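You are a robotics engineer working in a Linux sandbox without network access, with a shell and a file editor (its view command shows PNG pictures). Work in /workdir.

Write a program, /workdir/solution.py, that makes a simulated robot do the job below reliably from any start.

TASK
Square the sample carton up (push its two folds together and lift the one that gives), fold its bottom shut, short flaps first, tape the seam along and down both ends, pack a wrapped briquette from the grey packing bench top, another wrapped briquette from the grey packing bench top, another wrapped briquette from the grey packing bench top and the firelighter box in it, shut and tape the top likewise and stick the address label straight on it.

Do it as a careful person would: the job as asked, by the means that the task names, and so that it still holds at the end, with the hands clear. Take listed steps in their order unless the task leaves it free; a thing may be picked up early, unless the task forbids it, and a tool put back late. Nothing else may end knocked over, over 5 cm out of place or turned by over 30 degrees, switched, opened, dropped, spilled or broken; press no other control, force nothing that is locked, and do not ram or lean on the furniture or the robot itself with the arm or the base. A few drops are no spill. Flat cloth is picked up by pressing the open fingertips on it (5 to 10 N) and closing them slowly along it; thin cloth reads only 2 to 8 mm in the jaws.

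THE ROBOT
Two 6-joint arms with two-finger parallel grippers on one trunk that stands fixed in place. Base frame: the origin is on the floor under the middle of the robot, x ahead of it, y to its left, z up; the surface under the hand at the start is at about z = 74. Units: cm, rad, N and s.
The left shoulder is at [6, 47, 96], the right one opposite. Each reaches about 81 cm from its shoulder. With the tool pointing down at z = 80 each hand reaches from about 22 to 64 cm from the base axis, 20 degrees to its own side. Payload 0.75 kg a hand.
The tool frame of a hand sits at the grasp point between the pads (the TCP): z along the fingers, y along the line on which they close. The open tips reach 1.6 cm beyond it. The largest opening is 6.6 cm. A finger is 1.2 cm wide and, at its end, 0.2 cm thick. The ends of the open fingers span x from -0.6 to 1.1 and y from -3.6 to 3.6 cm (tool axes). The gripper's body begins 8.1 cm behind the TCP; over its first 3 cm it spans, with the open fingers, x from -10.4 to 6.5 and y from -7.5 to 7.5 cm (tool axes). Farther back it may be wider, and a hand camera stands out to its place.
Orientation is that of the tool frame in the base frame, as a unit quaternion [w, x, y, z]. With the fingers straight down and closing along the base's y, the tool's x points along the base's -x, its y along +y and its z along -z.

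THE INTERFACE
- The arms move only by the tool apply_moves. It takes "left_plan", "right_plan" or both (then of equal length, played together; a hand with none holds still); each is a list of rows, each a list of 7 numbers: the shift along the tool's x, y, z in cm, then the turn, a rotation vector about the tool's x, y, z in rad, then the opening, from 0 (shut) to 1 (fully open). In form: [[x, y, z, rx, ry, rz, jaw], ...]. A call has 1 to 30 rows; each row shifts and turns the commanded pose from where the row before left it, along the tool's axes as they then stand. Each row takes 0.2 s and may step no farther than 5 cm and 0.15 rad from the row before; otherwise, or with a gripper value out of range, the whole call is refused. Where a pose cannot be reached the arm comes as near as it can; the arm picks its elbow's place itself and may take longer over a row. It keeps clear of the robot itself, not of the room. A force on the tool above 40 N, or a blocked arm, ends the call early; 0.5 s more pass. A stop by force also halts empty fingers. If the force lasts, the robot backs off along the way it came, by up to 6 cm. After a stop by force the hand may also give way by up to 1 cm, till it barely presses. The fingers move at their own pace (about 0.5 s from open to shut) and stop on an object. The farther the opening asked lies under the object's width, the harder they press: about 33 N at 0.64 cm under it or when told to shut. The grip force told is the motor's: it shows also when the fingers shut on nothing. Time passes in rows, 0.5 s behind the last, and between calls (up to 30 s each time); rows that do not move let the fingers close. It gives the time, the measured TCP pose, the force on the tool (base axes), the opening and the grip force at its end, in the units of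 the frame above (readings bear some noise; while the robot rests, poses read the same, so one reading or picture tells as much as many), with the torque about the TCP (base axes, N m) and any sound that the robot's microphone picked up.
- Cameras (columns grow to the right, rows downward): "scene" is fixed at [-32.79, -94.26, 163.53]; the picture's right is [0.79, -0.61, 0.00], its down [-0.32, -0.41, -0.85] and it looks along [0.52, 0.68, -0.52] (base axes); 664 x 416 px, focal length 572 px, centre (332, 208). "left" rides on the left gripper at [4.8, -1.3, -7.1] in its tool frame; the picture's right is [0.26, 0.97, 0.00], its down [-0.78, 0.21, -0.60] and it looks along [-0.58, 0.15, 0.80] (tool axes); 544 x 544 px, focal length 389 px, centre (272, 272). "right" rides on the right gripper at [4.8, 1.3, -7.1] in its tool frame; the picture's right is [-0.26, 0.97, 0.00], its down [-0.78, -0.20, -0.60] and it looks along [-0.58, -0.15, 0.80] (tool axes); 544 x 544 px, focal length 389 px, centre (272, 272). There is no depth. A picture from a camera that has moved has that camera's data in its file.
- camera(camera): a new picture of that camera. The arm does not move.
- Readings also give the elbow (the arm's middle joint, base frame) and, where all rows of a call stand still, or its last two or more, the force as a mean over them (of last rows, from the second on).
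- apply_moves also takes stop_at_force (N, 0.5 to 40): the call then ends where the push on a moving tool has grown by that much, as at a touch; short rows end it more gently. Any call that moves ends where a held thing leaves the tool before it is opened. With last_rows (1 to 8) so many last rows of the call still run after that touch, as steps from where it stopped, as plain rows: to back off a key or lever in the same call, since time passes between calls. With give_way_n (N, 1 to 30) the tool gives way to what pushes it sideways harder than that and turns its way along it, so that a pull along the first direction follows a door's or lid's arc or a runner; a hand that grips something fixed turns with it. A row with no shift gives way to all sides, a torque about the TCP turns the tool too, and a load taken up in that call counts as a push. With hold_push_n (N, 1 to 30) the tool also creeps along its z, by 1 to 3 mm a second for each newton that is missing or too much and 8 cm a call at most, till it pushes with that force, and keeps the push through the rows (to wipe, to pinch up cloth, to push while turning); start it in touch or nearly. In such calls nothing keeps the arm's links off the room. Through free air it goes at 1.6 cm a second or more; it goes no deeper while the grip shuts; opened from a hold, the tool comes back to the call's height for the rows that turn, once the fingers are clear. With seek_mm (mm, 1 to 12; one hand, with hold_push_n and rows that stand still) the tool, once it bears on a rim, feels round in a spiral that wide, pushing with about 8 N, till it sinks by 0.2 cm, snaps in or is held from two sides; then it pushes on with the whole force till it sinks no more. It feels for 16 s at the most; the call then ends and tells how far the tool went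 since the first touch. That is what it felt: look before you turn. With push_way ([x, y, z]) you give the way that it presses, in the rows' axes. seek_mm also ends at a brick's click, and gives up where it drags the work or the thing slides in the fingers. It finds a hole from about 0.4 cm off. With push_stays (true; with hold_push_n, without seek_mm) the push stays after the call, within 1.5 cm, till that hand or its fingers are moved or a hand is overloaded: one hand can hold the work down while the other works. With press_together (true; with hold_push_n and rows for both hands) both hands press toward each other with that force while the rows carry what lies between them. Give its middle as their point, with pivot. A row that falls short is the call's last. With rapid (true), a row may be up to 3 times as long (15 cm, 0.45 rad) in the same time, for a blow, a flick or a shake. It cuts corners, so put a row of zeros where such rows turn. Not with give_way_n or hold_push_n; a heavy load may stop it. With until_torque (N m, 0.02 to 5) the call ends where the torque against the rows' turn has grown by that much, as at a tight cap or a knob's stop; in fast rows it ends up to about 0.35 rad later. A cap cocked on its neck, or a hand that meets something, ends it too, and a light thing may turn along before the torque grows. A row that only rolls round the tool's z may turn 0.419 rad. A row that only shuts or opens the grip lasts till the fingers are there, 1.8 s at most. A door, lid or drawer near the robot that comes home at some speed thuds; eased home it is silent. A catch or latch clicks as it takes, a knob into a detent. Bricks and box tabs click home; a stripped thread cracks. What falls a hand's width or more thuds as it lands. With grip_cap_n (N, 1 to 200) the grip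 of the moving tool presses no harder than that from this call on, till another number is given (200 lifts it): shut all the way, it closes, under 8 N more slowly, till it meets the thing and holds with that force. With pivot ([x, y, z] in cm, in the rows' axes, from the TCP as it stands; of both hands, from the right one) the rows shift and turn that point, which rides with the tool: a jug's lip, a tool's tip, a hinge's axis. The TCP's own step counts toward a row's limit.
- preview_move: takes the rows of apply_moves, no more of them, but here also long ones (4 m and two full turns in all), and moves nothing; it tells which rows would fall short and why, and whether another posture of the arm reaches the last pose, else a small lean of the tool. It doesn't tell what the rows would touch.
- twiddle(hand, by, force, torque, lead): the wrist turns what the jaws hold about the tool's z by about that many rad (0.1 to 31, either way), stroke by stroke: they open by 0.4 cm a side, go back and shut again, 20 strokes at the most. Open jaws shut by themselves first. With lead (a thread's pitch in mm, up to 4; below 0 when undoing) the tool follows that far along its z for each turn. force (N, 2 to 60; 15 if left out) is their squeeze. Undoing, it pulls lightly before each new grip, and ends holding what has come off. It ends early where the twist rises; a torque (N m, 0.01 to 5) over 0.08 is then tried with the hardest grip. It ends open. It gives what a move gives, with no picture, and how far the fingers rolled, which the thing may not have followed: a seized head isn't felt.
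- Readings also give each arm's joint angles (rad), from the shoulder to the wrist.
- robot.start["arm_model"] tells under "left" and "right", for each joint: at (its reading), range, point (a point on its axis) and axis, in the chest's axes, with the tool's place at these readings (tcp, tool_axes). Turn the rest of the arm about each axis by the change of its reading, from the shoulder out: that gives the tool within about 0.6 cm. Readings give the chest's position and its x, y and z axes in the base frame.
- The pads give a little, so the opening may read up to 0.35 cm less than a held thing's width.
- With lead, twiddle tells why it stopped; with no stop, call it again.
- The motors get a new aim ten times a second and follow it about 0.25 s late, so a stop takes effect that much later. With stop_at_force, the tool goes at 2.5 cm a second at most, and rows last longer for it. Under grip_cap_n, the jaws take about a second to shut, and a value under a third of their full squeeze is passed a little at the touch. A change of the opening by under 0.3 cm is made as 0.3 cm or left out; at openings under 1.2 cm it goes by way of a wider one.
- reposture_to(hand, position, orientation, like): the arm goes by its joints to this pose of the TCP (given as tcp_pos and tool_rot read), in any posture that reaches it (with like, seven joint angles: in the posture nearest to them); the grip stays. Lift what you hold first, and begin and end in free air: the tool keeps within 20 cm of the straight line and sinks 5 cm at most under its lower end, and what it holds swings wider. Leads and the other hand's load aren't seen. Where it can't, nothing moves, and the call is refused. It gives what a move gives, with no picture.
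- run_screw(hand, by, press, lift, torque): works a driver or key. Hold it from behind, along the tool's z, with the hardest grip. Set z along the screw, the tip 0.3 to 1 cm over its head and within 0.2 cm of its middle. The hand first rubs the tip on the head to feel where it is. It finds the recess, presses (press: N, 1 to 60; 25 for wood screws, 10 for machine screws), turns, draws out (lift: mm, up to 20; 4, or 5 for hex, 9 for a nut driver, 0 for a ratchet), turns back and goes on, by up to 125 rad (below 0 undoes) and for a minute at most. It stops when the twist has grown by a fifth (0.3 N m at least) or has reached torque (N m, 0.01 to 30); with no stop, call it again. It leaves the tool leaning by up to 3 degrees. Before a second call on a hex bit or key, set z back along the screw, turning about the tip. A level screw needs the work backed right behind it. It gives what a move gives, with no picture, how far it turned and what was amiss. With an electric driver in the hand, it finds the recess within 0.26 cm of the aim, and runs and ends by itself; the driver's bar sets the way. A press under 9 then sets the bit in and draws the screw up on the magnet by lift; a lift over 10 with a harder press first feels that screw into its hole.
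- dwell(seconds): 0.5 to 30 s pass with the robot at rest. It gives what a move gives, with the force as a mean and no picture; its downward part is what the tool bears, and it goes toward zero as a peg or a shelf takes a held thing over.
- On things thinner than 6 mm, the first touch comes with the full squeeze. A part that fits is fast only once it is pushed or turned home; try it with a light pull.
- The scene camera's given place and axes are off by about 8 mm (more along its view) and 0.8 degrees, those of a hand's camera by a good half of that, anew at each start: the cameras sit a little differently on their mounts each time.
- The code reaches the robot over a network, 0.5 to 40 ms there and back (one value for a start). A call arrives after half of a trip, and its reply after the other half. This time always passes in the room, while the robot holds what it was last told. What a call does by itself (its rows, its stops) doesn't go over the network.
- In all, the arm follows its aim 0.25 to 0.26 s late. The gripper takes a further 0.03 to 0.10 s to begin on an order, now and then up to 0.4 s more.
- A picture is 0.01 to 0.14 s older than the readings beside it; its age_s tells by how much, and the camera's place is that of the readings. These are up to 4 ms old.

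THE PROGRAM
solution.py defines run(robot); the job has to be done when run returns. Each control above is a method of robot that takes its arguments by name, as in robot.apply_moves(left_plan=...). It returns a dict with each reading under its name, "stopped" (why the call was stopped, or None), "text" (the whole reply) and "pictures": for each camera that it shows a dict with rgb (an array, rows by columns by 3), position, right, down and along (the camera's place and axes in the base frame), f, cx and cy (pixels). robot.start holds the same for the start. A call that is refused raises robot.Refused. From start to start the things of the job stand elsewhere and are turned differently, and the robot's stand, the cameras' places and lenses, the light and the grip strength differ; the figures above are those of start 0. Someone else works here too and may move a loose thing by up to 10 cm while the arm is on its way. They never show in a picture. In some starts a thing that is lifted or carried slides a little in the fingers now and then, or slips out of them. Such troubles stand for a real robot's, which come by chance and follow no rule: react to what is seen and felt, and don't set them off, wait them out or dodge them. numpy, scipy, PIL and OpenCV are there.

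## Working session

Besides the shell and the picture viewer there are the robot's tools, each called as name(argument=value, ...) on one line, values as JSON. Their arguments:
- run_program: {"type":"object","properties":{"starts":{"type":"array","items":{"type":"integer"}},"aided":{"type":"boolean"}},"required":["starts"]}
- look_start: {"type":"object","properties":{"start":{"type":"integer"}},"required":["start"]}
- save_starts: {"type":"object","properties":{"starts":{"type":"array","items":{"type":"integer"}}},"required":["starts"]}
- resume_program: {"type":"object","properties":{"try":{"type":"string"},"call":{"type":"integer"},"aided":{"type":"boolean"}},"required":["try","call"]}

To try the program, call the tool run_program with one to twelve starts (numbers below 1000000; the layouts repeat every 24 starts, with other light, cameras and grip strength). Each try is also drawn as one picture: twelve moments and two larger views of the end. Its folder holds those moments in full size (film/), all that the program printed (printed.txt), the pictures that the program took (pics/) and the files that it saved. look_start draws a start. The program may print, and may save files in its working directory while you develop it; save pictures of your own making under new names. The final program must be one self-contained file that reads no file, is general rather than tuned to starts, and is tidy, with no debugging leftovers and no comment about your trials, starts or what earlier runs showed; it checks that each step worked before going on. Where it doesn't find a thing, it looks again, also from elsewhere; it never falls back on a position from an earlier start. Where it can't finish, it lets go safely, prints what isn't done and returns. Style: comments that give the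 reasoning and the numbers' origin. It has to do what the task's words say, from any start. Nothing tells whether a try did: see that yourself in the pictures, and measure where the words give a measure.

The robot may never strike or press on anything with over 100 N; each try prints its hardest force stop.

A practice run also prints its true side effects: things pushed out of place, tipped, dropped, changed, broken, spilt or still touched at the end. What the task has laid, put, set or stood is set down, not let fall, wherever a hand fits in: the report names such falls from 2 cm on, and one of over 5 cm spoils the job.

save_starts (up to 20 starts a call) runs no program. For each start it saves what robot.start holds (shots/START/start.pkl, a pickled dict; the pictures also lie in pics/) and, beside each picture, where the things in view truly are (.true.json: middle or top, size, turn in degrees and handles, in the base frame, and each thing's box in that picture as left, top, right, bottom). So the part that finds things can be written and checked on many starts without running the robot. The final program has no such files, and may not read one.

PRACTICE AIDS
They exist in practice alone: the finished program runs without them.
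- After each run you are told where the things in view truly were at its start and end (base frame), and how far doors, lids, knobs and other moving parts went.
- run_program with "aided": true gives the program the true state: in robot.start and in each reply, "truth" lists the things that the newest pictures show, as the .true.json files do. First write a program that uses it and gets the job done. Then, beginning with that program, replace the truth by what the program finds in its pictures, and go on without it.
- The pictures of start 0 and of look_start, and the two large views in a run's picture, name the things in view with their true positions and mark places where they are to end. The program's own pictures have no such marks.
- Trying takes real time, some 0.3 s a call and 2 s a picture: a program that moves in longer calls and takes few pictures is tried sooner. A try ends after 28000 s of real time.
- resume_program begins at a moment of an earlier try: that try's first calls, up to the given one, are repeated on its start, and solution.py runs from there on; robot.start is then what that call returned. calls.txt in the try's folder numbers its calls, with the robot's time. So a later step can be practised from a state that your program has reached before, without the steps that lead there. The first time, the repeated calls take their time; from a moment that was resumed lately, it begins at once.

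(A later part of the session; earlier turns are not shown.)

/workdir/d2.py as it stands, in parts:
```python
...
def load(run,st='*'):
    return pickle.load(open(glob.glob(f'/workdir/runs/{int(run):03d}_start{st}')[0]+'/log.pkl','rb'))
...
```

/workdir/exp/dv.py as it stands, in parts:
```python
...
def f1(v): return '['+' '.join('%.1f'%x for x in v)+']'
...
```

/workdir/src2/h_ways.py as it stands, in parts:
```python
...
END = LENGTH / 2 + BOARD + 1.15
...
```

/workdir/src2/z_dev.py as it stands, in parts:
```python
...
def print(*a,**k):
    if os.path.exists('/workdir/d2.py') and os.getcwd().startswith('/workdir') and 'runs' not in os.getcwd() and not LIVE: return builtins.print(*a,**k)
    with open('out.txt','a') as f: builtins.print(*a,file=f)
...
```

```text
truly, at the start (base frame, cm): wrapped briquette middle [34.2, 14.8, 75.9], turned 20.0 degrees; sample carton inside top [33.8, 45.1, 81.8], turned -95.0 degrees; wrapped briquette middle [39.9, 5.9, 75.9], turned -11.0 degrees; wrapped briquette middle [40.5, -14.0, 75.9], turned -13.0 degrees; firelighter box middle [48.7, -3.4, 75.5], turned -15.0 degrees; address label middle [57.1, 12.7, 81.5], turned -100.0 degrees; sample carton left bottom flap middle [30.1, 48.9, 74.8], turned to 0.0 degrees (shut 90.0, open 0.0); sample carton front bottom flap middle [29.4, 45.4, 74.2], turned to 0.0 degrees (shut 90.0, open 0.0); sample carton left wall middle [38.5, 48.2, 74.8], turned to 2.0 degrees (shut 90.0, open 0.0); sample carton back bottom flap middle [28.2, 30.5, 75.1], turned to 0.0 degrees (shut 90.0, open 0.0); sample carton back wall middle [37.1, 29.8, 75.1], turned to 178.0 degrees (shut 90.0, open 0.0); sample carton left top flap middle [47.0, 47.6, 74.8], turned to 0.0 degrees (shut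 90.0, open 0.0); sample carton front top flap middle [47.1, 44.0, 74.2], turned to 0.0 degrees (shut 90.0, open 0.0); sample carton back top flap middle [45.9, 29.1, 75.1], turned to 0.0 degrees (shut 90.0, open 0.0); label feeder middle [59.7, 12.3, 77.7], turned -100.0 degrees; red tape gun middle [54.3, 69.3, 76.9], turned -5.0 degrees
truly, at the end (base frame, cm): sample carton middle [28.1, 27.3, 86.6], turned -117.0 degrees; wrapped briquette middle [35.7, -1.1, 75.9], turned -180.0 degrees; sample carton inside top [35.0, 23.7, 91.1], turned -117.0 degrees; wrapped briquette middle [59.8, 29.8, 75.9], turned -61.0 degrees; wrapped briquette middle [40.5, -14.0, 75.9], turned -13.0 degrees; firelighter box middle [48.7, -3.4, 75.5], turned -15.0 degrees; address label middle [57.1, 12.7, 81.5], turned -100.0 degrees; sample carton left bottom flap middle [38.3, 30.6, 93.3], turned to 58.7 degrees (shut 90.0, open 0.0); sample carton right bottom flap middle [31.2, 16.1, 93.7], turned to 50.8 degrees (shut 90.0, open 0.0); sample carton front bottom flap middle [28.1, 27.2, 95.5], turned to 0.1 degrees (shut 90.0, open 0.0); sample carton left wall middle [39.9, 33.4, 86.6], turned to 87.5 degrees (shut 90.0, open 0.0); sample carton right wall middle [29.7, 13.5, 86.6], turned to 87.5 degrees (shut 90.0, open 0.0); sample carton back bottom flap middle [41.5, 19.7, 95.5], turned to -0.2 degrees (shut 90.0, open 0.0); sample carton back wall middle [41.5, 19.7, 86.6], turned to 92.5 degrees (shut 90.0, open 0.0); sample carton left top flap middle [39.9, 33.4, 78.2], turned to 0.0 degrees (shut 90.0, open 0.0); sample carton right top flap middle [29.7, 13.5, 78.2], turned to -0.0 degrees (shut 90.0, open 0.0)
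truly, parts that move: sample carton left bottom flap turns from 90 (shut) to 0 (open) degrees: 0 at the start, 0 to 58.7 on the way, 58.7 at the end; sample carton front bottom flap turns from 90 (shut) to 0 (open) degrees: 0 at the start, 0 to 1.1 on the way, 0.1 at the end; sample carton left wall turns from 90 (shut) to 0 (open) degrees: 2 at the start, 2 to 135 on the way, 87.5 at the end; sample carton back bottom flap turns from 90 (shut) to 0 (open) degrees: 0 at the start, -0.2 to 0 on the way, -0.2 at the end; sample carton back wall turns from 90 (shut) to 0 (open) degrees: 178 at the start, 45 to 178 on the way, 92.5 at the end; sample carton left top flap turns from 90 (shut) to 0 (open) degrees: 0 at the start, 0 to 0 on the way, 0 at the end; sample carton front top flap turns from 90 (shut) to 0 (open) degrees: 0 at the start, 0 to 0.1 on the way, 0 at the end; sample carton back top flap turns from 90 (shut) to 0 (open) degrees: 0 at the start, 0 to 0.9 on the way, 0.9 at the end

start 70: the program ran to its end; ended at 713 s after 340 calls; force stops 0; side effects: none; picture: runs/077_start70/film.png
truly, at the start (base frame, cm): wrapped briquette middle [27.0, 3.5, 75.9], turned 0.0 degrees; sample carton inside top [30.0, 36.5, 81.8], turned -90.0 degrees; wrapped briquette middle [27.0, -3.9, 75.9], turned 2.0 degrees; wrapped briquette middle [27.0, -11.3, 75.9], turned 4.0 degrees; firelighter box middle [38.6, -18.4, 75.5], turned -83.0 degrees; address label middle [44.5, 0.5, 81.5], turned -90.0 degrees; label feeder middle [47.1, 0.5, 77.7], turned -90.0 degrees; sample carton left top flap middle [43.0, 40.0, 74.8], turned to 0.0 degrees (shut 90.0, open 0.0); sample carton left wall middle [34.5, 40.0, 74.8], turned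 to 2.0 degrees (shut 90.0, open 0.0); sample carton front top flap middle [43.4, 36.5, 74.2], turned to 0.0 degrees (shut 90.0, open 0.0); sample carton left bottom flap middle [26.0, 40.0, 74.8], turned to 0.0 degrees (shut 90.0, open 0.0); sample carton front bottom flap middle [25.6, 36.5, 74.2], turned to 0.0 degrees (shut 90.0, open 0.0); sample carton back top flap middle [43.4, 21.5, 75.1], turned to 0.0 degrees (shut 90.0, open 0.0); sample carton back wall middle [34.5, 21.5, 75.1], turned to 178.0 degrees (shut 90.0, open 0.0); sample carton right top flap middle [43.0, 18.0, 74.4], turned to -0.0 degrees (shut 90.0, open 0.0); sample carton right wall middle [34.5, 18.0, 74.4], turned to 2.0 degrees (shut 90.0, open 0.0)
truly, at the end (base frame, cm): sample carton middle [27.5, 27.5, 86.6], turned -108.0 degrees; wrapped briquette middle [27.0, 3.5, 75.9], turned 0.0 degrees; sample carton inside top [34.8, 25.1, 91.1], turned -108.0 degrees; wrapped briquette middle [27.0, -3.9, 75.9], turned 2.0 degrees; wrapped briquette middle [27.0, -11.3, 75.9], turned 4.0 degrees; firelighter box middle [38.6, -18.4, 75.5], turned -83.0 degrees; address label middle [44.5, 0.5, 81.5], turned -90.0 degrees; sample carton right bottom flap middle [32.5, 18.0, 90.9], turned to 96.8 degrees (shut 90.0, open 0.0); red tape gun middle [35.9, 61.7, 76.9], turned 9.0 degrees; sample carton front bottom flap middle [30.4, 26.6, 94.0], turned to 53.5 degrees (shut 90.0, open 0.0); sample carton back bottom flap middle [39.1, 23.5, 94.0], turned to 53.6 degrees (shut 90.0, open 0.0); sample carton right wall middle [31.3, 14.4, 86.6], turned to 89.4 degrees (shut 90.0, open 0.0); sample carton back wall middle [42.0, 22.6, 86.6], turned to 90.6 degrees (shut 90.0, open 0.0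); sample carton left bottom flap middle [37.0, 32.1, 90.9], turned to 96.4 degrees (shut 90.0, open 0.0); sample carton right top flap middle [31.2, 14.4, 78.2], turned to 0.1 degrees (shut 90.0, open 0.0); sample carton left wall middle [38.3, 35.7, 86.6], turned to 89.4 degrees (shut 90.0, open 0.0)
truly, parts that move: sample carton left top flap turns from 90 (shut) to 0 (open) degrees: 0 at the start, 0 to 0 on the way, 0 at the end; sample carton left wall turns from 90 (shut) to 0 (open) degrees: 2 at the start, 2 to 135.1 on the way, 89.4 at the end; sample carton front top flap turns from 90 (shut) to 0 (open) degrees: 0 at the start, -1.3 to 14.6 on the way, 1.4 at the end; sample carton left bottom flap turns from 90 (shut) to 0 (open) degrees: 0 at the start, 0 to 172 on the way, 96.4 at the end; sample carton front bottom flap turns from 90 (shut) to 0 (open) degrees: 0 at the start, -1.5 to 90.7 on the way, 53.5 at the end; sample carton back top flap turns from 90 (shut) to 0 (open) degrees: 0 at the start, -1.6 to 2.1 on the way, 0.7 at the end; sample carton back wall turns from 90 (shut) to 0 (open) degrees: 178 at the start, 45 to 178 on the way, 90.6 at the end; sample carton right top flap turns from 90 (shut) to 0 (open) degrees: -0 at the start, -0 to 0.1 on the way, 0.1 at the end

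start 71: the program ran to its end; ended at 1128 s after 513 calls; force stops 0; side effects: none; picture: runs/077_start71/film.png
truly, at the start (base frame, cm): wrapped briquette middle [31.9, -9.2, 75.9], turned -177.0 degrees; sample carton inside top [30.0, 31.5, 81.8], turned -90.0 degrees; wrapped briquette middle [27.0, -16.3, 75.9], turned 4.0 degrees; wrapped briquette middle [27.0, -1.5, 75.9], turned 0.0 degrees; firelighter box middle [44.0, -23.6, 75.5], turned 160.0 degrees; address label middle [44.5, -4.5, 81.5], turned -90.0 degrees; sample carton left top flap middle [43.0, 35.0, 74.8], turned to 0.0 degrees (shut 90.0, open 0.0); sample carton left wall middle [34.5, 35.0, 74.8], turned to 2.0 degrees (shut 90.0, open 0.0); sample carton front top flap middle [43.4, 31.5, 74.2], turned to 0.0 degrees (shut 90.0, open 0.0); sample carton left bottom flap middle [26.0, 35.0, 74.8], turned to 0.0 degrees (shut 90.0, open 0.0); sample carton back wall middle [34.5, 16.5, 75.1], turned to 178.0 degrees (shut 90.0, open 0.0); sample carton back top flap middle [43.4, 16.5, 75.1], turned to 0.0 degrees (shut 90.0, open 0.0); sample carton front bottom flap middle [25.6, 31.5, 74.2], turned to 0.0 degrees (shut 90.0, open 0.0); label feeder middle [47.1, -4.5, 77.7], turned -90.0 degrees; sample carton right top flap middle [43.0, 13.0, 74.4], turned to -0.0 degrees (shut 90.0, open 0.0); sample carton right wall middle [34.5, 13.0, 74.4], turned to 2.0 degrees (shut 90.0, open 0.0)
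truly, at the end (base frame, cm): sample carton middle [41.2, 21.0, 79.2], turned -111.0 degrees; wrapped briquette middle [36.8, 30.1, 76.6], turned -14.0 degrees; wrapped briquette middle [34.9, 25.7, 76.3], turned -18.0 degrees; firelighter box middle [31.3, 2.2, 76.5], turned -35.0 degrees; address label middle [44.5, -4.5, 81.5], turned -90.0 degrees; sample carton right wall middle [29.9, 12.9, 79.2], turned to 87.4 degrees (shut 90.0, open 0.0); sample carton right top flap middle [30.0, 12.9, 87.7], turned to 0.1 degrees (shut 90.0, open 0.0); sample carton right bottom flap middle [31.2, 16.6, 74.6], turned to 90.9 degrees (shut 90.0, open 0.0); label feeder middle [47.1, -4.5, 77.7], turned -90.0 degrees; sample carton front top flap middle [43.6, 20.1, 87.1], turned to -41.9 degrees (shut 90.0, open 0.0); sample carton back wall middle [26.6, 25.8, 79.2], turned to 92.6 degrees (shut 90.0, open 0.0); sample carton back top flap middle [26.6, 25.8, 88.1], turned to -0.5 degrees (shut 90.0, open 0.0); sample carton left bottom flap middle [36.7, 30.2, 74.6], turned to 89.9 degrees (shut 90.0, open 0.0); sample carton left wall middle [37.9, 33.9, 79.2], turned to 87.4 degrees (shut 90.0, open 0.0); sample carton left top flap middle [37.9, 33.9, 87.7], turned to -0.0 degrees (shut 90.0, open 0.0); grate middle [39.0, -48.2, 74.8], turned 0.0 degrees
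truly, parts that move: sample carton left top flap turns from 90 (shut) to 0 (open) degrees: 0 at the start, 0 to 0 on the way, -0 at the end; sample carton left wall turns from 90 (shut) to 0 (open) degrees: 2 at the start, 2 to 135 on the way, 87.4 at the end; sample carton front top flap turns from 90 (shut) to 0 (open) degrees: 0 at the start, -75.5 to 4 on the way, -41.9 at the end; sample carton left bottom flap turns from 90 (shut) to 0 (open) degrees: 0 at the start, -0.1 to 172 on the way, 89.9 at the end; sample carton back wall turns from 90 (shut) to 0 (open) degrees: 178 at the start, 45 to 178 on the way, 92.6 at the end; sample carton back top flap turns from 90 (shut) to 0 (open) degrees: 0 at the start, -2.2 to 1.8 on the way, -0.5 at the end; sample carton front bottom flap turns from 90 (shut) to 0 (open) degrees: 0 at the start, 0 to 90.5 on the way, 90.2 at the end; sample carton right top flap turns from 90 (shut) to 0 (open) degrees: -0 at the start, -0 to 0.1 on the way, 0.1 at the end
```

```bash
cd /workdir; cat > tr <<'E'
#!/bin/bash
# troubles of a batch
for d in /workdir/runs/$(printf %03d $1)_start${2:-*}; do echo "## ${d##*_}"; grep -E "Trying|!!|NO ROOM|GAVE|END|Error|TILT|Not done|LOST" $d/out.txt | sed 's/ wrapped//; s/Trying to //; s/choose choose//' | cut -c1-170 | awk '!s[$0]++'; done
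E
chmod +x tr; ./tr 77
```

```text
## start53
  !! #455  < pack pick check_hold>
pack the firelighter box: the firelighter box is not in the hand.
  !! #476  < pack pick check_hold>
  !! #495  < pack pick>
pack the firelighter box: the firelighter box is no longer where it was.
GAVE UP
## start56
  NO ROOM crease a flap [1]  l/9: carton r8 s16 -1.8;
  !! #139  < fold_short crease plan >
fold the bottom's short flaps: there is no room to crease a flap.
  !! #465  < pack pick check_hold>
pack the firelighter box: the firelighter box is not in the hand.
  !! #485  < pack pick check_hold>
  !! #503  < pack pick>
pack the firelighter box: the firelighter box is no longer where it was.
GAVE UP
## start58
  !! #108  < square>
square the carton: the carton does not stay square.
END 706 1655.8
## start59
  !! #434  < pack pick check_hold>
pack the firelighter box: the firelighter box is not in the hand.
  !! #453  < pack pick>
pack the firelighter box: the firelighter box is no longer where it was.
  !! #469  < pack pick>
GAVE UP
## start60
  !! #113  < square>
square the carton: the carton does not stay square.
  !! #328  < tape>
tape the bottom: the tape is not all along the seam and down both ends.
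  !! #641  < fold_long>
fold the top's long flaps: a long flap has not folded.
  NO ROOM turn the carton over [(0, 45, 45), (0, 55, 55)]  l/19: r/19: robot r0 s2 -2.2;
  !! #651  < fold_long stand turning_ways choose_pair >
fold the top's long flaps: there is no room to turn the carton over.
  NO ROOM turn the carton over [(0, 45, 45), (0, 55, 55)]  l/17: r/17: robot r0 s2 -2.2;
  !! #661  < fold_long stand turning_ways choose_pair >
GAVE UP
## start61
  !! #292  < open_top stand go go play settle call call _answer>
turn the carton over and open its top: it found no way there; nothing moved.
  !! #430  < pack shift pick check_hold>
pack the firelighter box: the firelighter box is not in the hand.
  !! #465  < pack pick grip play>
pack the firelighter box: stopped in row 1 (left hand): the force on the tool passed its limit at 40 N (the readings are from after the stop); the commanded pose is now t
END 716 1720.3
## start64
  NO ROOM crease a flap [-1]  l/7: carton r6 s13 -1.7;
  !! #479  < fold_short crease plan >
fold the top's short flaps: there is no room to crease a flap.
  NO ROOM crease a flap [-1]  l/7: carton r6 s13 -1.6;
  !! #497  < fold_short crease plan >
  !! #515  < fold_short crease plan >
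GAVE UP
## start65
  !! #80  < make_room squaring_route>
make room: there is no place to square the carton.
  !! #88  < make_room squaring_route>
  !! #96  < make_room squaring_route>
GAVE UP
## start67
  !! #288  < tape>
tape the bottom: the tape is not all along the seam and down both ends.
  !! #467  < pack pick>
pack the second briquette: the first briquette is no longer where it was.
  !! #558  < pack pick check_hold>
pack the firelighter box: the firelighter box is not in the hand.
  !! #577  < pack pick>
pack the firelighter box: the firelighter box is no longer where it was.
  !! #599  < pack pick check_hold>
GAVE UP
## start69
  !! #178  < fold_short>
fold the bottom's short flaps: a short flap has stayed up.
  !! #196  < fold_short>
  !! #214  < fold_short>
GAVE UP
## start70
  !! #193  < fold_long swing_long go go play>
fold the bottom's long flaps: stopped in row 1 (right hand): the arm was blocked (hand on something outside); the commanded pose is now the measured one.
  !! #268  < tack roll_tape roll(-1, 0, 25, 0, -7) go go joint3=4.45 r16/26>
tack the bottom shut: the left arm cannot reach along its way.
  !! #300  < tack roll_tape roll(-1, 0, 25, 0, -7) go go joint3=4.46 r16/26>
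  !! #332  < tack roll_tape roll(-1, 0, 25, 0, -7) go go joint3=4.46 r16/26>
GAVE UP
## start71
  !! #467  < pack pick check_hold>
pack the firelighter box: the firelighter box is not in the hand.
  !! #488  < pack pick check_hold>
  !! #509  < pack pick check_hold>
GAVE UP
```

```bash
cd /workdir; sed -n '/== 8 /,$p' runs/077_start53/out.txt | cut -c1-150; sed -n '/== 11 /,/== 12/p' runs/077_start61/out.txt | cut -c1-170; cat show.py; cat lg.py
```

```text
== 8 pack the first briquette @339 t=755.0
  #345 carton [35.7 21.2 70.6] 87 [-45 3 -1 -2] sh 0.73 err [0.3 -0.4 0.0 -0.3] true 87 [-43 0 -1 -0]
  #348 third briquette [25.6 -7.9 148.9] err [-0.9 0.3 -0.1]
== 9 pack the second briquette @359 t=795.2
  #365 carton [35.8 21.2 70.6] 87 [-45 4 -1 -2] sh 0.75 err [0.3 -0.5 0.0 -0.3] true 87 [-43 0 -1 -0]
  #368 second briquette [30.8 -17.9 173.8] err [0.1 -0.2 -1.2]
  #383 second briquette [29.7 0.1 150.0] err [0.1 -0.4 -0.0]
== 10 pack the third briquette @393 t=864.0
  #399 carton [36.0 21.6 70.6] 87 [-45 5 -1 -2] sh 0.80 err [0.3 -0.4 0.0 -0.3] true 87 [-43 0 -1 -0]
  #402 first briquette [41.1 -32.6 63.8] err [0.5 0.9 -0.2]
  #416 first briquette [28.7 1.0 149.6] err [0.1 -0.4 -0.4]
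== 11 pack the firelighter box @427 t=938.0
  #433 carton [36.5 23.1 70.9] 88 [-45 5 -1 -2] sh 0.78 err [0.3 -0.4 0.0 -0.3] true 87 [-43 0 -1 -0]
  #436 firelighter box [43.0 -22.6 0.9] err [-0.0 -0.4 -1.1]
  #450 firelighter box [29.9 1.5 149.0] err [0.7 0.7 0.0]
  !! #455  < wrapped pack pick check_hold>
Trying to pack the firelighter box: the firelighter box is not in the hand.
#456 reposture left [ 0.    0.02  0.    0.01 -0.   -0.    0.  ]
#457 reposture right [0.   0.01 0.   0.01 0.   0.   0.  ]
  #467 carton [36.5 23.1 70.9] 88 [-45 3 -1 -2] sh 0.80 err [0.3 -0.5 0.0 -0.3] true 87 [-43 0 -1 -0]
  #471 firelighter box [31.1 1.5 150.8] err [1.0 -0.3 -0.2]
  !! #476  < wrapped pack pick check_hold>
Trying to pack the firelighter box: the firelighter box is not in the hand.
#477 reposture left [ 0.    0.02  0.    0.01 -0.   -0.    0.  ]
#478 reposture right [0.   0.01 0.   0.01 0.   0.   0.  ]
  #488 carton [36.5 23.1 70.9] 88 [-45 4 -1 -2] sh 0.79 err [0.3 -0.5 0.0 -0.3] true 87 [-43 0 -1 -0]
  #492 firelighter box [30.6 2.2 149.7] err [0.3 0.1 -0.3]
  !! #495  < wrapped pack pick>
Trying to pack the firelighter box: the firelighter box is no longer where it was.
#496 reposture left [0.   0.02 0.   0.01 0.   0.   0.  ]
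#497 reposture right [0.   0.01 0.   0.01 0.   0.   0.  ]
GAVE UP
== 11 pack the firelighter box @416 t=947.5
  #422 carton [37.9 21.9 65.8] 88 [-44 1 0 -2] sh 0.84 err [0.1 0.1 0.0 -0.2] true 88 [-43 0 -0 -0]
  #425 firelighter box [40.4 -23.3 144.3] err [-0.1 0.2 -0.7]
  !! #430  < wrapped pack shift pick check_hold>
Trying to pack the firelighter box: the firelighter box is not in the hand.
#431 reposture left [ 0.    0.01  0.    0.01 -0.   -0.    0.  ]
#432 reposture right [0.   0.02 0.   0.01 0.   0.   0.  ]
  #440 carton [37.9 21.9 65.9] 88 [-44 2 0 -1] sh 0.85 err [0.1 0.1 0.0 -0.1] true 88 [-43 0 -0 -0]
  #443 firelighter box [37.0 -18.7 146.6] err [-0.0 0.1 0.6]
  #460 firelighter box [28.3 -0.9 151.0] err [-0.8 -1.2 1.0]
#465 l [30.1 -1.7 76.2] d [ 1.5 -0.3  2.5] r2.7 F [ 0. -2.  2.] g 0.0 stopped in row 1 (left hand): the force on the tool passed its limit at 40 N (the readings 
  !! #465  < wrapped pack pick grip play>
Trying to pack the firelighter box: stopped in row 1 (left hand): the force on the tool passed its limit at 40 N (the readings are from after the stop); the commanded pos
#466 reposture left [0.   0.02 0.   0.01 0.   0.   0.  ]
#467 reposture right [ 0.    0.01  0.    0.01 -0.    0.    0.  ]
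  #476 carton [37.9 21.9 65.9] 88 [-44 2 0 -1] sh 0.83 err [0.1 0.2 0.0 -0.2] true 88 [-43 0 -0 -0]
  #479 firelighter box [29.1 -2.4 150.1] err [-0.0 0.1 0.1]
== 12 fold the top's short flaps @492 t=1095.3
import sys
from dev import *
# show.py run[:start] cam cols scale [call numbers]
a=sys.argv[1].split(':');L=load(int(a[0]),'start'+a[1] if len(a)>1 else '');cams=sys.argv[2];crop=None;sel=sys.argv[5:]
if sel and sel[0].startswith('c='): crop=list(map(int,sel[0][2:].split(',')));sel=sel[1:]
def ok(n): return not sel or any((int(s.split('-')[0])<=n<=int(s.split('-')[-1])) for s in sel)
P=[p for p in L['pics'] if p['cam'][0] in cams and ok(p['n'])]
sheet([p['rgb'] if not crop else p['rgb'][crop[1]:crop[3],crop[0]:crop[2]] for p in P],int(sys.argv[3]),'a.png',float(sys.argv[4]),['%d%s'%(p['n'],p['cam'][0]) for p in P])
exec(open('/workdir/d2.py').read())
a=sys.argv[1].split(':');L=load(a[0],a[1] if len(a)>1 else '*');lo,hi=map(int,sys.argv[2].split('-'));hs=sys.argv[3] if len(sys.argv)>3 else 'lr'
for n,name,r in L['log']:
    if lo<=n<=hi:
        S=unplain(L['states'][n]);F=S['carton'].lid if len(sys.argv)<5 else Pose();o=f'#{n} {name[:3]}'
        for h in HANDS:
            if h[0] in hs:
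                A=S['arms'][h];m=A.tool(np.delete(r[h+'_joint angles'],2));c=A.tool()
                o+=f" | {h[0]} {f1(F.inv()@(c@BALL))} d{f1((m@BALL-c@BALL)@F.R)} P{fl(A.push[:3]@F.R)} F{fl(np.array(r[h+'_ft_force'])@F.R)} g{r[h+'_finger_gap']:.1f}"
        print(o,r.get('heard',''),(r['stopped'] or '')[:80])
```

```bash
cd /workdir; cat src2/f_find.py
```

```text
def flat_carton(x, y, degrees):
    return Carton(Pose((x, y, BENCH + .56), axes(heading(degrees - 90), y=Z)), 2)


def find_flat_carton(views):
    # The carton is always laid out across the bench, with its top flaps away from the packer.
    score, p, b = search([(from_above(views, "card", BENCH + 1), patch(18.5, 12.65, 2.5))],
                         range(30, 151, 3))
    if score < .45:
        raise Trouble("the flat carton is not to be seen")
    return vec(p[0], p[1], b)


def calibrate(arms, views, guess):
    """Fit both arms' errors, and the flat carton's place, to the carton's outlines.

    The spreads are those that the task gives for the cameras' mounts; those of the joints and
    shoulders are what such fits find.
    """
    spread = np.r_[np.radians([1, .3, .3, 3, 1.5, 2.5]), .5, .5, .25, [.006] * 3, [.5] * 3]

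    def shape(numbers):
        for arm, own in zip(arms, numbers[3:].reshape(-1, 15)):
            arm.offset, arm.shift = own[:6], own[6:9]
            arm.camera = Pose(arm.mount.p + own[12:], rot(own[9:12]) @ arm.mount.R)
        for view in views:
            view.place()
        return [corners_of(box) for box in flat_carton(*numbers[:3]).panels()]

    numbers, share, _ = fit(views, shape, "warm", np.r_[guess, np.zeros(15 * len(arms))],
                            np.r_[3, 3, 6, np.tile(spread, len(arms))],
                            (60, 45, 30, 20, 12, 8, 5, 4))
    if share < .6:
        shape(0 * numbers)
        raise Trouble("the pictures of the flat carton do not agree")
    for view in views:
        view.mask()
    return flat_carton(*numbers[:3])


def fit_carton(views, guess):
    """The carton's place, skew and upper flaps, from a near guess; and the share of outline found."""
    def carton(numbers):
        new = guess.moved(vec(*numbers[:2], 0), numbers[2]).skewed(guess.skew + numbers[3])
        if new.up:
            new.flaps[new.up] += numbers[4:]
        return new

    loose = np.where(guess.flaps[guess.up or TOP] == 90, .1, (15, 8, 15, 8))  # 90 is held shut
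    skew = .1 if guess.skew < 3 or guess.up == TOP else 3 if guess.up else 10
    numbers, share, _ = fit(views, lambda n: [corners_of(box) for box in carton(n).panels()], "warm",
                            np.zeros(8), np.r_[2, 2, 8, skew, loose])
    numbers[4:] *= loose > 1
    return carton(numbers), share


def swing_flaps(views, guess):
    """Swing each upper flap to where the carton covers most card and least else in the views."""
    carton = copy.deepcopy(guess)
    worths = [view.free * (view.kind("card") - 3 * view.kind("pale")) for view in views]

    def worth(i, degrees):
        carton.flaps[carton.up][i] = degrees
        solids = [corners_of(box) for box in carton.panels()]
        # A flap in full view sweeps some 300 pixels a degree; a hidden one stays as guessed.
        return (sum(each[view.covered(solids) > 0].sum() for view, each in zip(views, worths))
                - 40 * abs(degrees - guess.flaps[carton.up][i]))

    for i in (0, 2, 1, 3, 0, 2) if carton.up else ():
        angles = [guess.flaps[carton.up][i], *range(-60 if i % 2 == 0 else -12, 85, 6)]
        carton.flaps[carton.up][i] = max(angles, key=functools.partial(worth, i))
    return carton


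def place_carton(views, guess):
    """Shift and turn a guess, by up to 14 cm and 40 degrees, till most of it looks like card."""
    shifts = vec(*itertools.product(np.arange(-14, 15), np.arange(-14, 15), [0]))
    best = -1, guess
    for degrees in range(-40, 41, 5):
        points = guess.moved(0, degrees).points()[None] + shifts[:, None]
        seen = [view.sample("warm", view.project(points)) for view in views]
        score = sum(np.where(free, value, .8).mean(1) for value, free in seen)
        if score.max() > best[0]:
            best = score.max(), guess.moved(shifts[score.argmax()], degrees)
    return best[1]


class Kind:
    """How a kind of thing is found, and the room it takes, in its own frame at height z.

    marks: (colour, height, pattern) for the search; solids, colour: for the fit of its outline;
    boxes: pairs of opposite corners, while it lies; spheres, width: while it is in the jaws.
    """

    def __init__(self, z, marks, bearings, solids, colour, boxes=(), spheres=(), width=0.0):
        self.z, self.marks, self.bearings = z, marks, bearings
        self.solids, self.colour, self.boxes = solids, colour, boxes
        self.spheres, self.width = vec(*spheres), width

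    def blocks(self, pose):
        return [block(pose, *corners) for corners in self.boxes]

    def refine(self, views, p, degrees):
        views = sorted(views, key=lambda view: not view.sees(p) or norm(view.pose.p - p) / 999)[:4]
        numbers, share, _ = fit(views, lambda n: [flat(n, n[2], self.z) @ s for s in self.solids],
                                self.colour, vec(p[0], p[1], degrees), vec(1, 1, 8), (12, 8, 5, 4))
        return flat(numbers, numbers[2], self.z), share

    def find(self, views, allowed):
        layers = [(from_above(views, colour, z), pattern) for colour, z, pattern in self.marks]
        for _ in range(4):
            score, p, degrees = search(layers, self.bearings, allowed)
            if score < .36:
                break
            pose, share = self.refine(views, p + self.z * Z, degrees)
            if share > .25 and score + share > .8:
                return pose
            allowed = allowed & (norm(MAP - p) > 4)
        return None


def brick(low, high):
    return corners_of(block(Pose(), low, high))


BRIQUETTE = Kind(BENCH + 1.9, [("card", 76.4, patch(4.6, 1.6, 1.5)), ("solid", 76, patch(6, 1.9, 1.5))],
                 range(0, 180, 10),
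                 [np.vstack([r * RING[:, ::-1] + u * X
                             for u, r in ((-5.9, 1.4), (-4.7, 1.9), (4.7, 1.9), (5.9, 1.4))])],
                 "solid", [((-6, -1.9, -1.9), (6, 1.9, 1.9))],
                 [(u, 0, 0, 1.9) for u in np.linspace(-4.1, 4.1, 4)], 3.64)
FIRELIGHTERS = Kind(BENCH + 1.5, [("orange", 76.5, patch(4.5, 2.5, 2)), ("solid", 76, patch(4.5, 2.5, 2))],
                    range(0, 180, 10), [brick((-4.5, -2.5, -1.5), (4.5, 2.5, 1.5))],
                    "solid", [((-4.5, -2.5, -1.5), (4.5, 2.5, 1.5))],
                    [(u, v, 0, 1.5) for u in (-3, -1, 1, 3) for v in (-1, 1)], 4.92)
# The gun lies on its side: x runs from the handle's middle to the head, y toward the tape roll.
TAPE_GUN = Kind(BENCH + 2.9, [("red", 78, patch(6.3, 1.1, 1.5, (.3, 0))),
                              ("red", 79.3, patch(0, 0, 1.5, (13.2, 2.5), 3.75))],
                range(-180, 180, 6),
                [brick((-5.75, -.95, -1.55), (7, .95, 1.55)), 3.63 * RING + vec(12.95, 2.7, 2.4)],
                "red", [((-6, -1.2, -2), (8, 1.2, 2)), ((7.8, -3, -2.9), (18.6, 7.8, 2.9)),
                        ((17, -4.9, -2.9), (24.3, 2, 2.6))],
                [*[(u, 0, 0, 2.3) for u in (-4, -1, 2)],
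                 *[(13.3 + 2.6 * u, 2.4 + 2.6 * v, 0, 3.6) for u, v, _ in RING[::3]],
                 *[(u, v, w, 1.4) for u, v in ((23, -3.6), (21, -1.5), (19.5, -3)) for w in (-1.6, 1.6)]],
                2.16)
# The label lies on its dark feeder, and its -x end stands out over the feeder's front.
LABEL = Kind(BENCH + 7.5, [("light", 81.5, patch(5.7, 3.8, 2))], range(-85, 86, 6),
             [brick((-5.7, -3.8, -.02), (5.7, 3.8, 0))],
             "light", [((-3.5, -6, -7.5), (8.5, 6, 0)), ((-5.7, -3.8, -.3), (0, 3.8, .1))],
             [(u, v, w, 2) for u, w in ((-1.5, -1.5), (3, -4.5)) for v in (-2, 2)])
STUCK_LABEL = Kind(BENCH + 2 * LID, [("pale", BENCH + 2 * LID, patch(5.7, 3.8, 1))], range(0, 180, 6),
                   LABEL.solids, "pale")
GOODS = ["first briquette", "second briquette", "third briquette", "firelighter box"]
KINDS = {"tape gun": TAPE_GUN, "label": LABEL, GOODS[3]: FIRELIGHTERS,
         **dict.fromkeys(GOODS[:3], BRIQUETTE)}


def fit_held_gun(view, tool, in_hand):
    """The gun's pose in the tool frame, from the outline of its tape roll, roller and handle.

    Between the pads it can slide and turn in their plane, and twist a little.
    """
    def pose(numbers):
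        return Pose((numbers[0], 0, numbers[1]), about(Z, numbers[3]) @ about(Y, numbers[2])) @ in_hand

    tape = np.vstack([radius * RING + vec(u, v, w) for w in (-2.4, 2.4)
                      for radius, u, v in ((5.5, 12.95, 2.7), (1.15, 23.1, -3.7))])
    numbers, share, _ = fit([view], lambda n: [tool @ pose(n) @ s for s in (tape, TAPE_GUN.solids[0])],
                            "warm", np.zeros(4), vec(.7, .5, 6, 3), (40, 24, 16, 10, 6, 4))
    if share < .35:
        raise Trouble("the tape gun does not sit in the hand as it should")
    return pose(numbers)


def taped(views, lid):
    """Whether tape lies over the whole seam, and from its ends at least 3.5 cm down the walls.

    Its gloss can wash out its colour, so it is only asked to look warmer than the card beside it.
    """
    faces = [(Z, np.outer(np.linspace(-10, 10, 20), X))]
    faces += [(side * X, side * (LENGTH / 2 + BOARD) * X - np.outer(np.linspace(1.2, 3.5, 6), Z))
              for side in (-1, 1)]
    across = vec(-.9, -.3, .3, .9, -6, -5, 5, 6)[:, None, None] * Y
    for normal, line in faces:
        points, found = lid @ (line + across), np.zeros(len(line), bool)
        for view in views:
            warmth, free = view.sample("warmth", view.project(points))
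            if unit(view.pose.p - points[0, 0]) @ lid.R @ normal > .15 and free[4:].any():
                found |= free[:4].all(0) & (warmth[:4].mean(0) > np.median(warmth[4:][free[4:]]) + .15)
        if found.mean() < .8:
            return False
    return True


def away_from(boxes, distance, z=BENCH + 1):
    """The cells of the map that are at least so far from the boxes."""
    return box_distance(MAP + z * Z, boxes) > distance


def find_room(views):
    """The bench's front edge, the map's cells where things may lie, and the fixed things."""
    # A wooden bench with other work adjoins on the right, and a wall 119 cm to the left of that.
    wood = np.median(from_above(views, "warm", BENCH, 1)[36:90], axis=0) > .5
    right = MAP[0, np.argmin(np.convolve(wood, np.ones(20))[19:] > 0), 1]
    along = MAP[0, :, 1] - right
    light = from_above(views, "light", BENCH, 0)
    rise = np.roll(light, -2, axis=0) - np.roll(light, 2, axis=0)
    edge = np.median(rise[20:52, abs(along - 50) < 50], axis=1)  # the floor before it is dark
    front = MAP[20 + edge.argmax(), 0, 0] + .5 if edge.max() > .3 else 18.0
    # The leaflet is 42 cm wide and leans back by 28 degrees from a bright, straight foot.
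    _, p, degrees = search([(ramp(rise, .1, .3), patch(.8, 21, 2))], range(-16, 17, 2),
                           (abs(MAP[..., 0] - front - 41) < 14) & (abs(along - 65) < 35))
    foot = flat(p, degrees)
    usable = (abs(along - 60) < 58) & away_from([block(foot, (0, -30, 0), (50, 30, 9))], 1.5)
    return front, usable, {
        "leaflet": [block(foot @ Pose(R=about(Y, 28)), (0, -22, 0), (16, 22, 30.5))],
        "room": [block(Pose(), (0, -150, 0), (150, right - 2, 90)),
                 block(Pose(), (-50, right + 118, 0), (150, 150, 250)),
                 block(Pose(), (front + 59, -150, 0), (150, 150, 250))]}
```

```bash
cd /workdir; ./py lg.py 77:53 436-456 lr w; ./py show.py 77:53 lr 4 .55 436-456; cat > tmp/tt.py <<'E'
exec(open('/workdir/d2.py').read())
a=sys.argv[1].split(':');L=load(a[0],a[1]);lo,hi=map(int,sys.argv[2].split('-'))
for p in L['pics']:
    if lo<=p['n']<=hi: print(p['n'],p['cam'][0],*[f"{f1(t['centre'])} {t['yaw']:.0f} {t.get('tilt','')}|" for t in p['truth'] or [] if sys.argv[3] in t['name']])
E
./py tmp/tt.py 77:53 430-460 fire; ./py tmp/tt.py 77:61 420-490 fire
```

```text
#437 app | l [35.5 40.7 97.0] d[-0.1 -0.0 0.0] P[0 0 0] F[-2 -1 1] g6.6 | r [42.7 -22.6 82.1] d[0.0 -0.0 0.3] P[0 0 0] F[1 -0 1] g6.6  
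#438 dwe | l [35.5 40.7 97.0] d[-0.1 -0.0 -0.0] P[0 0 0] F[-1 -1 -1] g6.6 | r [42.7 -22.6 82.1] d[0.1 0.0 0.3] P[0 0 0] F[-0 0 1] g6.6  
#440 app | l [35.5 40.7 97.0] d[-0.1 -0.0 -0.0] P[0 0 0] F[-0 0 0] g6.6 | r [42.7 -22.5 75.0] d[0.1 0.2 0.1] P[0 0 0] F[0 -0 2] g6.6  
#441 app | l [35.5 40.7 97.0] d[-0.1 -0.0 -0.0] P[0 0 0] F[-1 -0 0] g6.6 | r [42.7 -22.5 75.0] d[-0.0 0.1 -0.0] P[0 0 0] F[0 -0 5] g4.9  
#442 app | l [35.5 40.7 97.0] d[-0.1 -0.0 -0.0] P[0 0 0] F[-1 0 1] g6.6 | r [42.7 -22.5 82.0] d[-0.1 0.2 -0.2] P[0 0 0] F[0 -0 -3] g4.9  
#443 app | l [35.5 40.7 97.0] d[-0.2 -0.0 -0.0] P[0 0 0] F[-0 -0 1] g6.6 | r [29.3 0.6 82.2] d[0.1 0.2 0.4] P[0 0 0] F[-2 -4 1] g4.9  
#444 app | l [35.5 40.7 97.0] d[-0.2 -0.0 -0.0] P[0 0 0] F[-0 1 -0] g6.6 | r [29.3 0.6 75.2] d[-0.1 0.0 0.2] P[0 0 0] F[-2 -3 1] g4.9  
#445 app | l [35.5 40.7 97.0] d[-0.2 -0.0 -0.0] P[0 0 0] F[-1 -0 1] g6.6 | r [29.3 0.6 75.2] d[-0.1 0.1 0.2] P[0 0 0] F[0 -0 1] g6.3  
#446 app | l [35.5 40.7 97.0] d[-0.2 -0.0 -0.0] P[0 0 0] F[-0 -0 0] g6.6 | r [29.3 0.6 82.2] d[-0.2 0.3 -0.2] P[0 0 0] F[0 0 -3] g6.3  
#447 app | l [35.5 40.7 97.0] d[-0.2 -0.0 -0.1] P[0 0 0] F[-0 0 -0] g6.6 | r [32.6 -40.9 108.7] d[-0.1 0.3 0.2] P[0 0 0] F[3 1 0] g6.3  
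#448 app | l [28.3 4.5 96.2] d[-0.1 -0.1 0.1] P[0 0 0] F[-3 4 -2] g6.6 | r [32.6 -40.9 108.7] d[-0.1 0.3 0.1] P[0 0 0] F[2 1 2] g6.3  
#449 dwe | l [28.3 4.5 96.2] d[-0.1 -0.1 0.0] P[0 0 0] F[-3 5 -1] g6.6 | r [32.6 -40.9 108.7] d[-0.1 0.3 0.1] P[0 0 0] F[3 1 0] g6.3  
#451 app | l [28.2 2.6 82.0] d[-0.0 0.0 0.3] P[0 0 0] F[-1 0 1] g6.6 | r [32.6 -40.9 108.7] d[-0.2 0.2 0.2] P[0 0 0] F[2 -0 0] g6.3  
#452 dwe | l [28.2 2.6 82.0] d[-0.0 -0.0 0.3] P[0 0 0] F[-1 -0 1] g6.6 | r [32.6 -40.9 108.7] d[-0.2 0.2 0.2] P[0 0 0] F[0 1 1] g6.3  
#454 app | l [28.3 2.6 75.0] d[0.0 -0.1 0.4] P[0 0 0] F[1 -1 2] g6.6 | r [32.6 -40.9 108.7] d[-0.2 0.2 0.2] P[0 0 0] F[1 1 0] g6.3  
#455 app | l [28.3 2.6 75.0] d[-0.0 -0.1 0.3] P[0 0 0] F[-0 0 5] g2.9 | r [32.6 -40.9 108.7] d[-0.2 0.2 0.2] P[0 0 0] F[2 1 0] g6.3  
#456 rep | l [28.3 2.6 75.0] d[-0.1 -0.1 0.3] P[0 0 0] F[-1 1 -1] g2.9 | r [32.6 -40.9 108.7] d[-0.2 0.2 0.2] P[0 0 0] F[1 0 1] g6.3  
430 r [43.0 -22.2 75.5] 2 0|
433 l [43.0 -22.2 75.5] 2 0|
436 r [43.0 -22.2 75.5] 2 0|
439 r [43.0 -22.2 75.5] 2 0|
450 l [29.2 0.8 75.5] -31 0|
453 l [29.2 0.8 75.5] -31 0|
422 l [40.5 -23.5 75.5] -35 0|
425 r [40.5 -23.5 75.5] -35 0|
428 r [40.5 -23.5 75.5] -35 0|
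437 r [37.0 -18.8 75.5] -34 0|
440 l [37.0 -18.8 75.5] -34 0|
443 r [37.0 -18.8 75.5] -34 0|
446 r [37.0 -18.8 75.5] -34 0|
460 l [29.1 0.3 75.5] 150 0|
463 l [29.1 0.3 75.5] 150 0|
473 r [29.1 -2.5 75.5] 150 0|
476 l [29.1 -2.5 75.5] 150 0|
479 r [29.1 -2.5 75.5] 150 0|
484 l [29.1 -2.5 75.5] 150 0|
```

View /workdir/tmp/a.png

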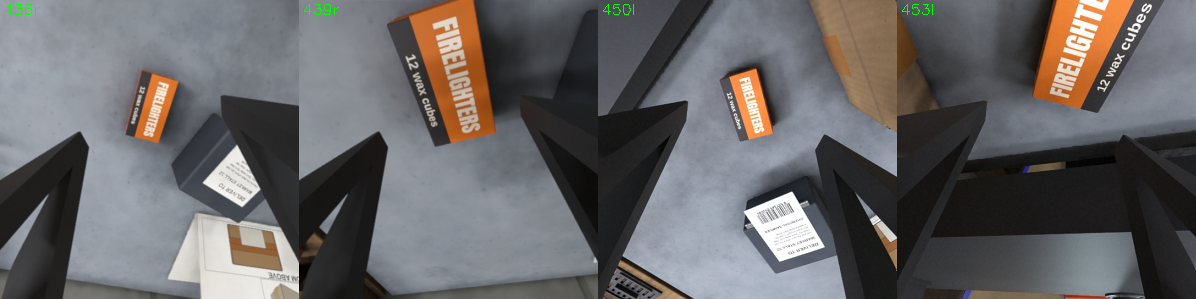

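```bash
cd /workdir; cat src2/e_view.py
```

```text
# ----------------------------------------------------------------------------------------------
# Pictures: colour classes, a coarse search from above, and a fine fit of outlines
# ----------------------------------------------------------------------------------------------

# Corners of a finger as its own camera sees it (tool frame, y outward from the pad).
FINGER_OUTLINE = vec((-.4, 0, 1.7), (.9, 0, 1.7), (.9, .4, 1.7), (3.2, .4, -4.3), (3.2, 3, -4.3),
                     (3.2, 4.5, -7), (-3, 4.5, -9), (-3, .3, -4.3), (-3, .3, -9), (3, .3, -7.5))
RING = np.array([heading(a) for a in range(0, 360, 20)])


def ramp(value, low, high):
    return np.clip((value - low) / (high - low), 0, 1)


# Colour classes, from the logarithms of red over blue (warm), of red over green (red) and of the
# brightness (light), each counted from the grey bench's. Ratios do not change with shade or
# exposure. Warm and red measure 0.55 and 0.2 on card, 1.3 and 0.45 on tape, 1.7 and 0.75 on the
# firelighter box, 1.1 and 1.0 on the gun's plastic.
COLOURS = {
    "warmth": lambda warm, red, light: warm + red,
    "warm": lambda warm, red, light: ramp(warm, .2, .42),
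    "pale": lambda warm, red, light: ramp(warm, .42, .2),
    "card": lambda warm, red, light: ramp(warm, .2, .42) * ramp(warm, 1.1, .85),
    "orange": lambda warm, red, light: ramp(warm, .8, 1.05) * ramp(warm - red, .3, .5),
    "red": lambda warm, red, light: ramp(red, .3, .7) * ramp(warm - red, .65, .35),
    "solid": lambda warm, red, light: np.minimum(ramp(warm, .15, .45) + ramp(light, .1, -1.5), 1),
    "light": lambda warm, red, light: np.clip(light, -1, 1.2),
}


class View:
    """A picture from a hand's camera, and which part of it the robot itself leaves free."""

    def __init__(self, picture, arm, q, gap, other):
        self.arm, self.q, self.gap, self.other = arm, q, gap, other
        self.f, self.centre = picture["f"], vec(picture["cx"], picture["cy"]) - .5
        self.rgb = cv2.GaussianBlur(picture["rgb"].astype(np.float32), (0, 0), .7)
        self.kinds = {}
        self.place()
        self.mask()

    def place(self):
        self.pose = self.arm.tool(self.q) @ self.arm.camera

    def mask(self, load=True):
        parts = [self.arm.tool(self.q) @ ((FINGER_OUTLINE + self.gap / 2 * Y) * vec(1, side, 1))
                 for side in (1, -1)]
        for centre, radius in zip(self.other[0][0, :None if load else ARM], self.other[1] + .6):
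            if (centre - self.pose.p) @ self.pose.z > radius + .5:
                parts.append(Pose(centre, axes(centre - self.pose.p, self.pose.x)) @ (radius * RING))
        self.free = 1 - cv2.dilate(self.covered(parts), np.ones((17, 17), np.uint8))

    def project(self, points):
        local = (points - self.pose.p) @ self.pose.R
        return self.centre + self.f * local[..., :2] / np.maximum(local[..., 2:], .5)

    def sees(self, point):
        column, row = self.project(point).astype(int)
        return 0 <= min(row, column) and max(row, column) < len(self.free) and self.free[row, column]

    def tones(self):
        red, green, blue = np.log(self.rgb + 6).transpose(2, 0, 1)  # 6 tames the grain in the dark
        return np.array([red - blue, red - green, green])

    def kind(self, colour):
        if colour not in self.kinds:
            warm, red, light = self.tones()
            light -= np.median(light[self.free > 0])  # the cameras expose each picture anew
            self.kinds[colour] = np.float32(
                COLOURS[colour](warm - self.arm.cast[0], red - self.arm.cast[1], light))
        return self.kinds[colour]

    def sample(self, colour, pixels):
        """The colour class at a 2-d array of pixels, and whether they are free."""
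        pixels = np.float32(pixels)
        return (cv2.remap(self.kind(colour), pixels, None, cv2.INTER_LINEAR),
                cv2.remap(self.free, pixels, None, cv2.INTER_NEAREST) > 0)

    def covered(self, solids):
        """The pixels that convex solids cover."""
        pixels = np.zeros(self.rgb.shape[:2], np.uint8)
        for solid in solids:
            cv2.fillConvexPoly(pixels, cv2.convexHull(np.int32(self.project(solid).round())), 1)
        return pixels

    def outline(self, solids, colour, reach):
        """Look, within `reach` pixels of the outline of convex solids, for where a colour ends.

        Gives points of the outline as mixes of the solids' corners, their outward normals, the
        edge's place along these, and the number of points at which it was looked for.
        """
        corners, first, mixes, normals = self.project(np.vstack(solids)), 0, [], []
        for solid in solids:
            own = np.float32(corners[first:first + len(solid)])
            a = first + cv2.convexHull(own, returnPoints=False)[:, 0]
            b, first = np.roll(a, -1), first + len(solid)
            if ((solid - self.pose.p) @ self.pose.z).min() > 1:
                ends = np.r_[0, np.cumsum(norm(corners[b] - corners[a]))]
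                k, t = np.divmod(np.interp(np.arange(4, ends[-1], 8), ends, range(len(ends))), 1)
                a, b, pick = a[k.astype(int)], b[k.astype(int)], np.eye(len(corners))
                mixes += list(pick[a] + t[:, None] * (pick[b] - pick[a]))
                normals += list(unit(corners[b] - corners[a])[:, ::-1] * (1, -1))
        mixes, normals = np.array(mixes + [np.zeros(len(corners))]), vec(*normals, (0, 0))
        steps = np.arange(-reach - 3, reach + 3.1, .5)
        lines = (mixes @ corners)[:, None] + steps[:, None] * normals[:, None]
        value, free = self.sample(colour, lines)
        inside = cv2.remap(self.covered(solids), np.float32(lines), None, cv2.INTER_NEAREST)
        sought = (free[:, abs(steps) <= 3].all(1) & ~inside[:, abs(steps - 4) <= 2].any(1)
                  & ((mixes @ np.vstack(solids))[:, 0] > 18.5))  # the robot's plate hides the rest
        drop = -gaussian_filter1d(value, 2, order=1) * minimum_filter1d(free, 13)
        best = (drop * (1 - .4 * abs(steps) / reach)).argmax(1)
        found = sought & (drop.max(1) > .06)  # a sharp, full step drops by 0.2
        places = (lines[np.arange(len(best)), best] * normals).sum(1)
        return mixes[found], normals[found], places[found], sought.sum()


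def fit(views, shape, colour, guess, spread, reaches=(24, 16, 10, 6, 4)):
    """Fit the numbers of shape(numbers), a list of convex solids, to its outlines in the views.

    Gauss-Newton with Cauchy weights; `spread` tells how far each number may be from its guess.
    Also gives the share of the outline that was found in place, and the numbers' uncertainty.
    """
    moved, each = np.zeros(len(guess)), np.eye(len(guess))
    for reach in reaches:
        solids = shape(guess + moved * spread)
        edges = [view.outline(solids, colour, reach) for view in views]

        def misses(change):
            corners = np.vstack(shape(guess + (moved + change) * spread))
            return np.concatenate([(view.project(mixes @ corners) * normals).sum(1) - places
                                   for view, (mixes, normals, places, _) in zip(views, edges)])

        miss, step = misses(0), 0 * moved
        slopes = np.column_stack([(misses(.01 * e) - miss) / .01 for e in each])
        for width in np.linspace(reach, reach / 5, 8):
            # Neighbouring points err alike, so each counts as good to a few pixels only.
            weighted = slopes.T / (1 + ((miss + slopes @ step) / width) ** 2) / (1 + reach / 3) ** 2
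            spreads = np.linalg.inv(weighted @ slopes + each)
            step = -spreads @ (weighted @ miss + moved)
        moved = moved + step
    share = (abs(misses(0)) < 2).sum() / (10 + sum(edge[3] for edge in edges))
    return guess + moved * spread, share, spread * np.sqrt(np.diag(spreads))


# The bench as a map with cells of 0.5 cm.
CELL = .5
MAP = np.stack(np.meshgrid(np.arange(10, 85, CELL), np.arange(-70, 95, CELL), 0, indexing="ij"),
               -1)[:, :, 0]


def from_above(views, colour, z, unseen=.25):
    """The map of a colour class at height z, each cell mainly from the nearest camera."""
    total, weight = unseen * 1e-9, 1e-9
    for view in views:
        value, free = view.sample(colour, view.project(MAP + z * Z))
        near = free * (MAP[..., 0] > 18) * (30 / norm(MAP + z * Z - view.pose.p)) ** 12
        total, weight = total + near * value, weight + near
    return np.float32(total / weight)


def search(layers, bearings, allowed=1.0):
    """Where a pattern fits best. Gives its score (1 at most), place and bearing.

    Each layer is a map and a pattern(u, v), which is 1 where the map should be high, -1 where
    it should be low and else 0, in the thing's own axes.
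    """
    u, v = np.meshgrid(*[np.arange(-26, 26.1, CELL)] * 2, indexing="ij")
    best = (-9, MAP[0, 0], 0)
    for b in bearings:
        score = 0
        for plan, pattern in layers:
            signs = pattern(u * cos(b) + v * sin(b), v * cos(b) - u * sin(b))
            kernel = (signs > 0) / (signs > 0).sum() - (signs < 0) / (signs < 0).sum()
            score = score + cv2.filter2D(plan, -1, np.float32(kernel)) * allowed / len(layers)
        if score.max() > best[0]:
            best = score.max(), MAP[np.unravel_index(score.argmax(), score.shape)], b
    return best


def patch(half_u, half_v, rim, at=(0, 0), rounded=0.0):
    """The pattern of a rectangle, grown by `rounded`, within a rim of another colour."""
    def pattern(u, v):
        out = np.hypot(np.maximum(abs(u - at[0]) - half_u, 0), np.maximum(abs(v - at[1]) - half_v, 0))
        return 2 * (out <= rounded) - (out < rounded + rim)
    return pattern


def corners_of(box):
    return box[0] @ (box[1] * vec(*itertools.product((-1, 1), repeat=3)))
```

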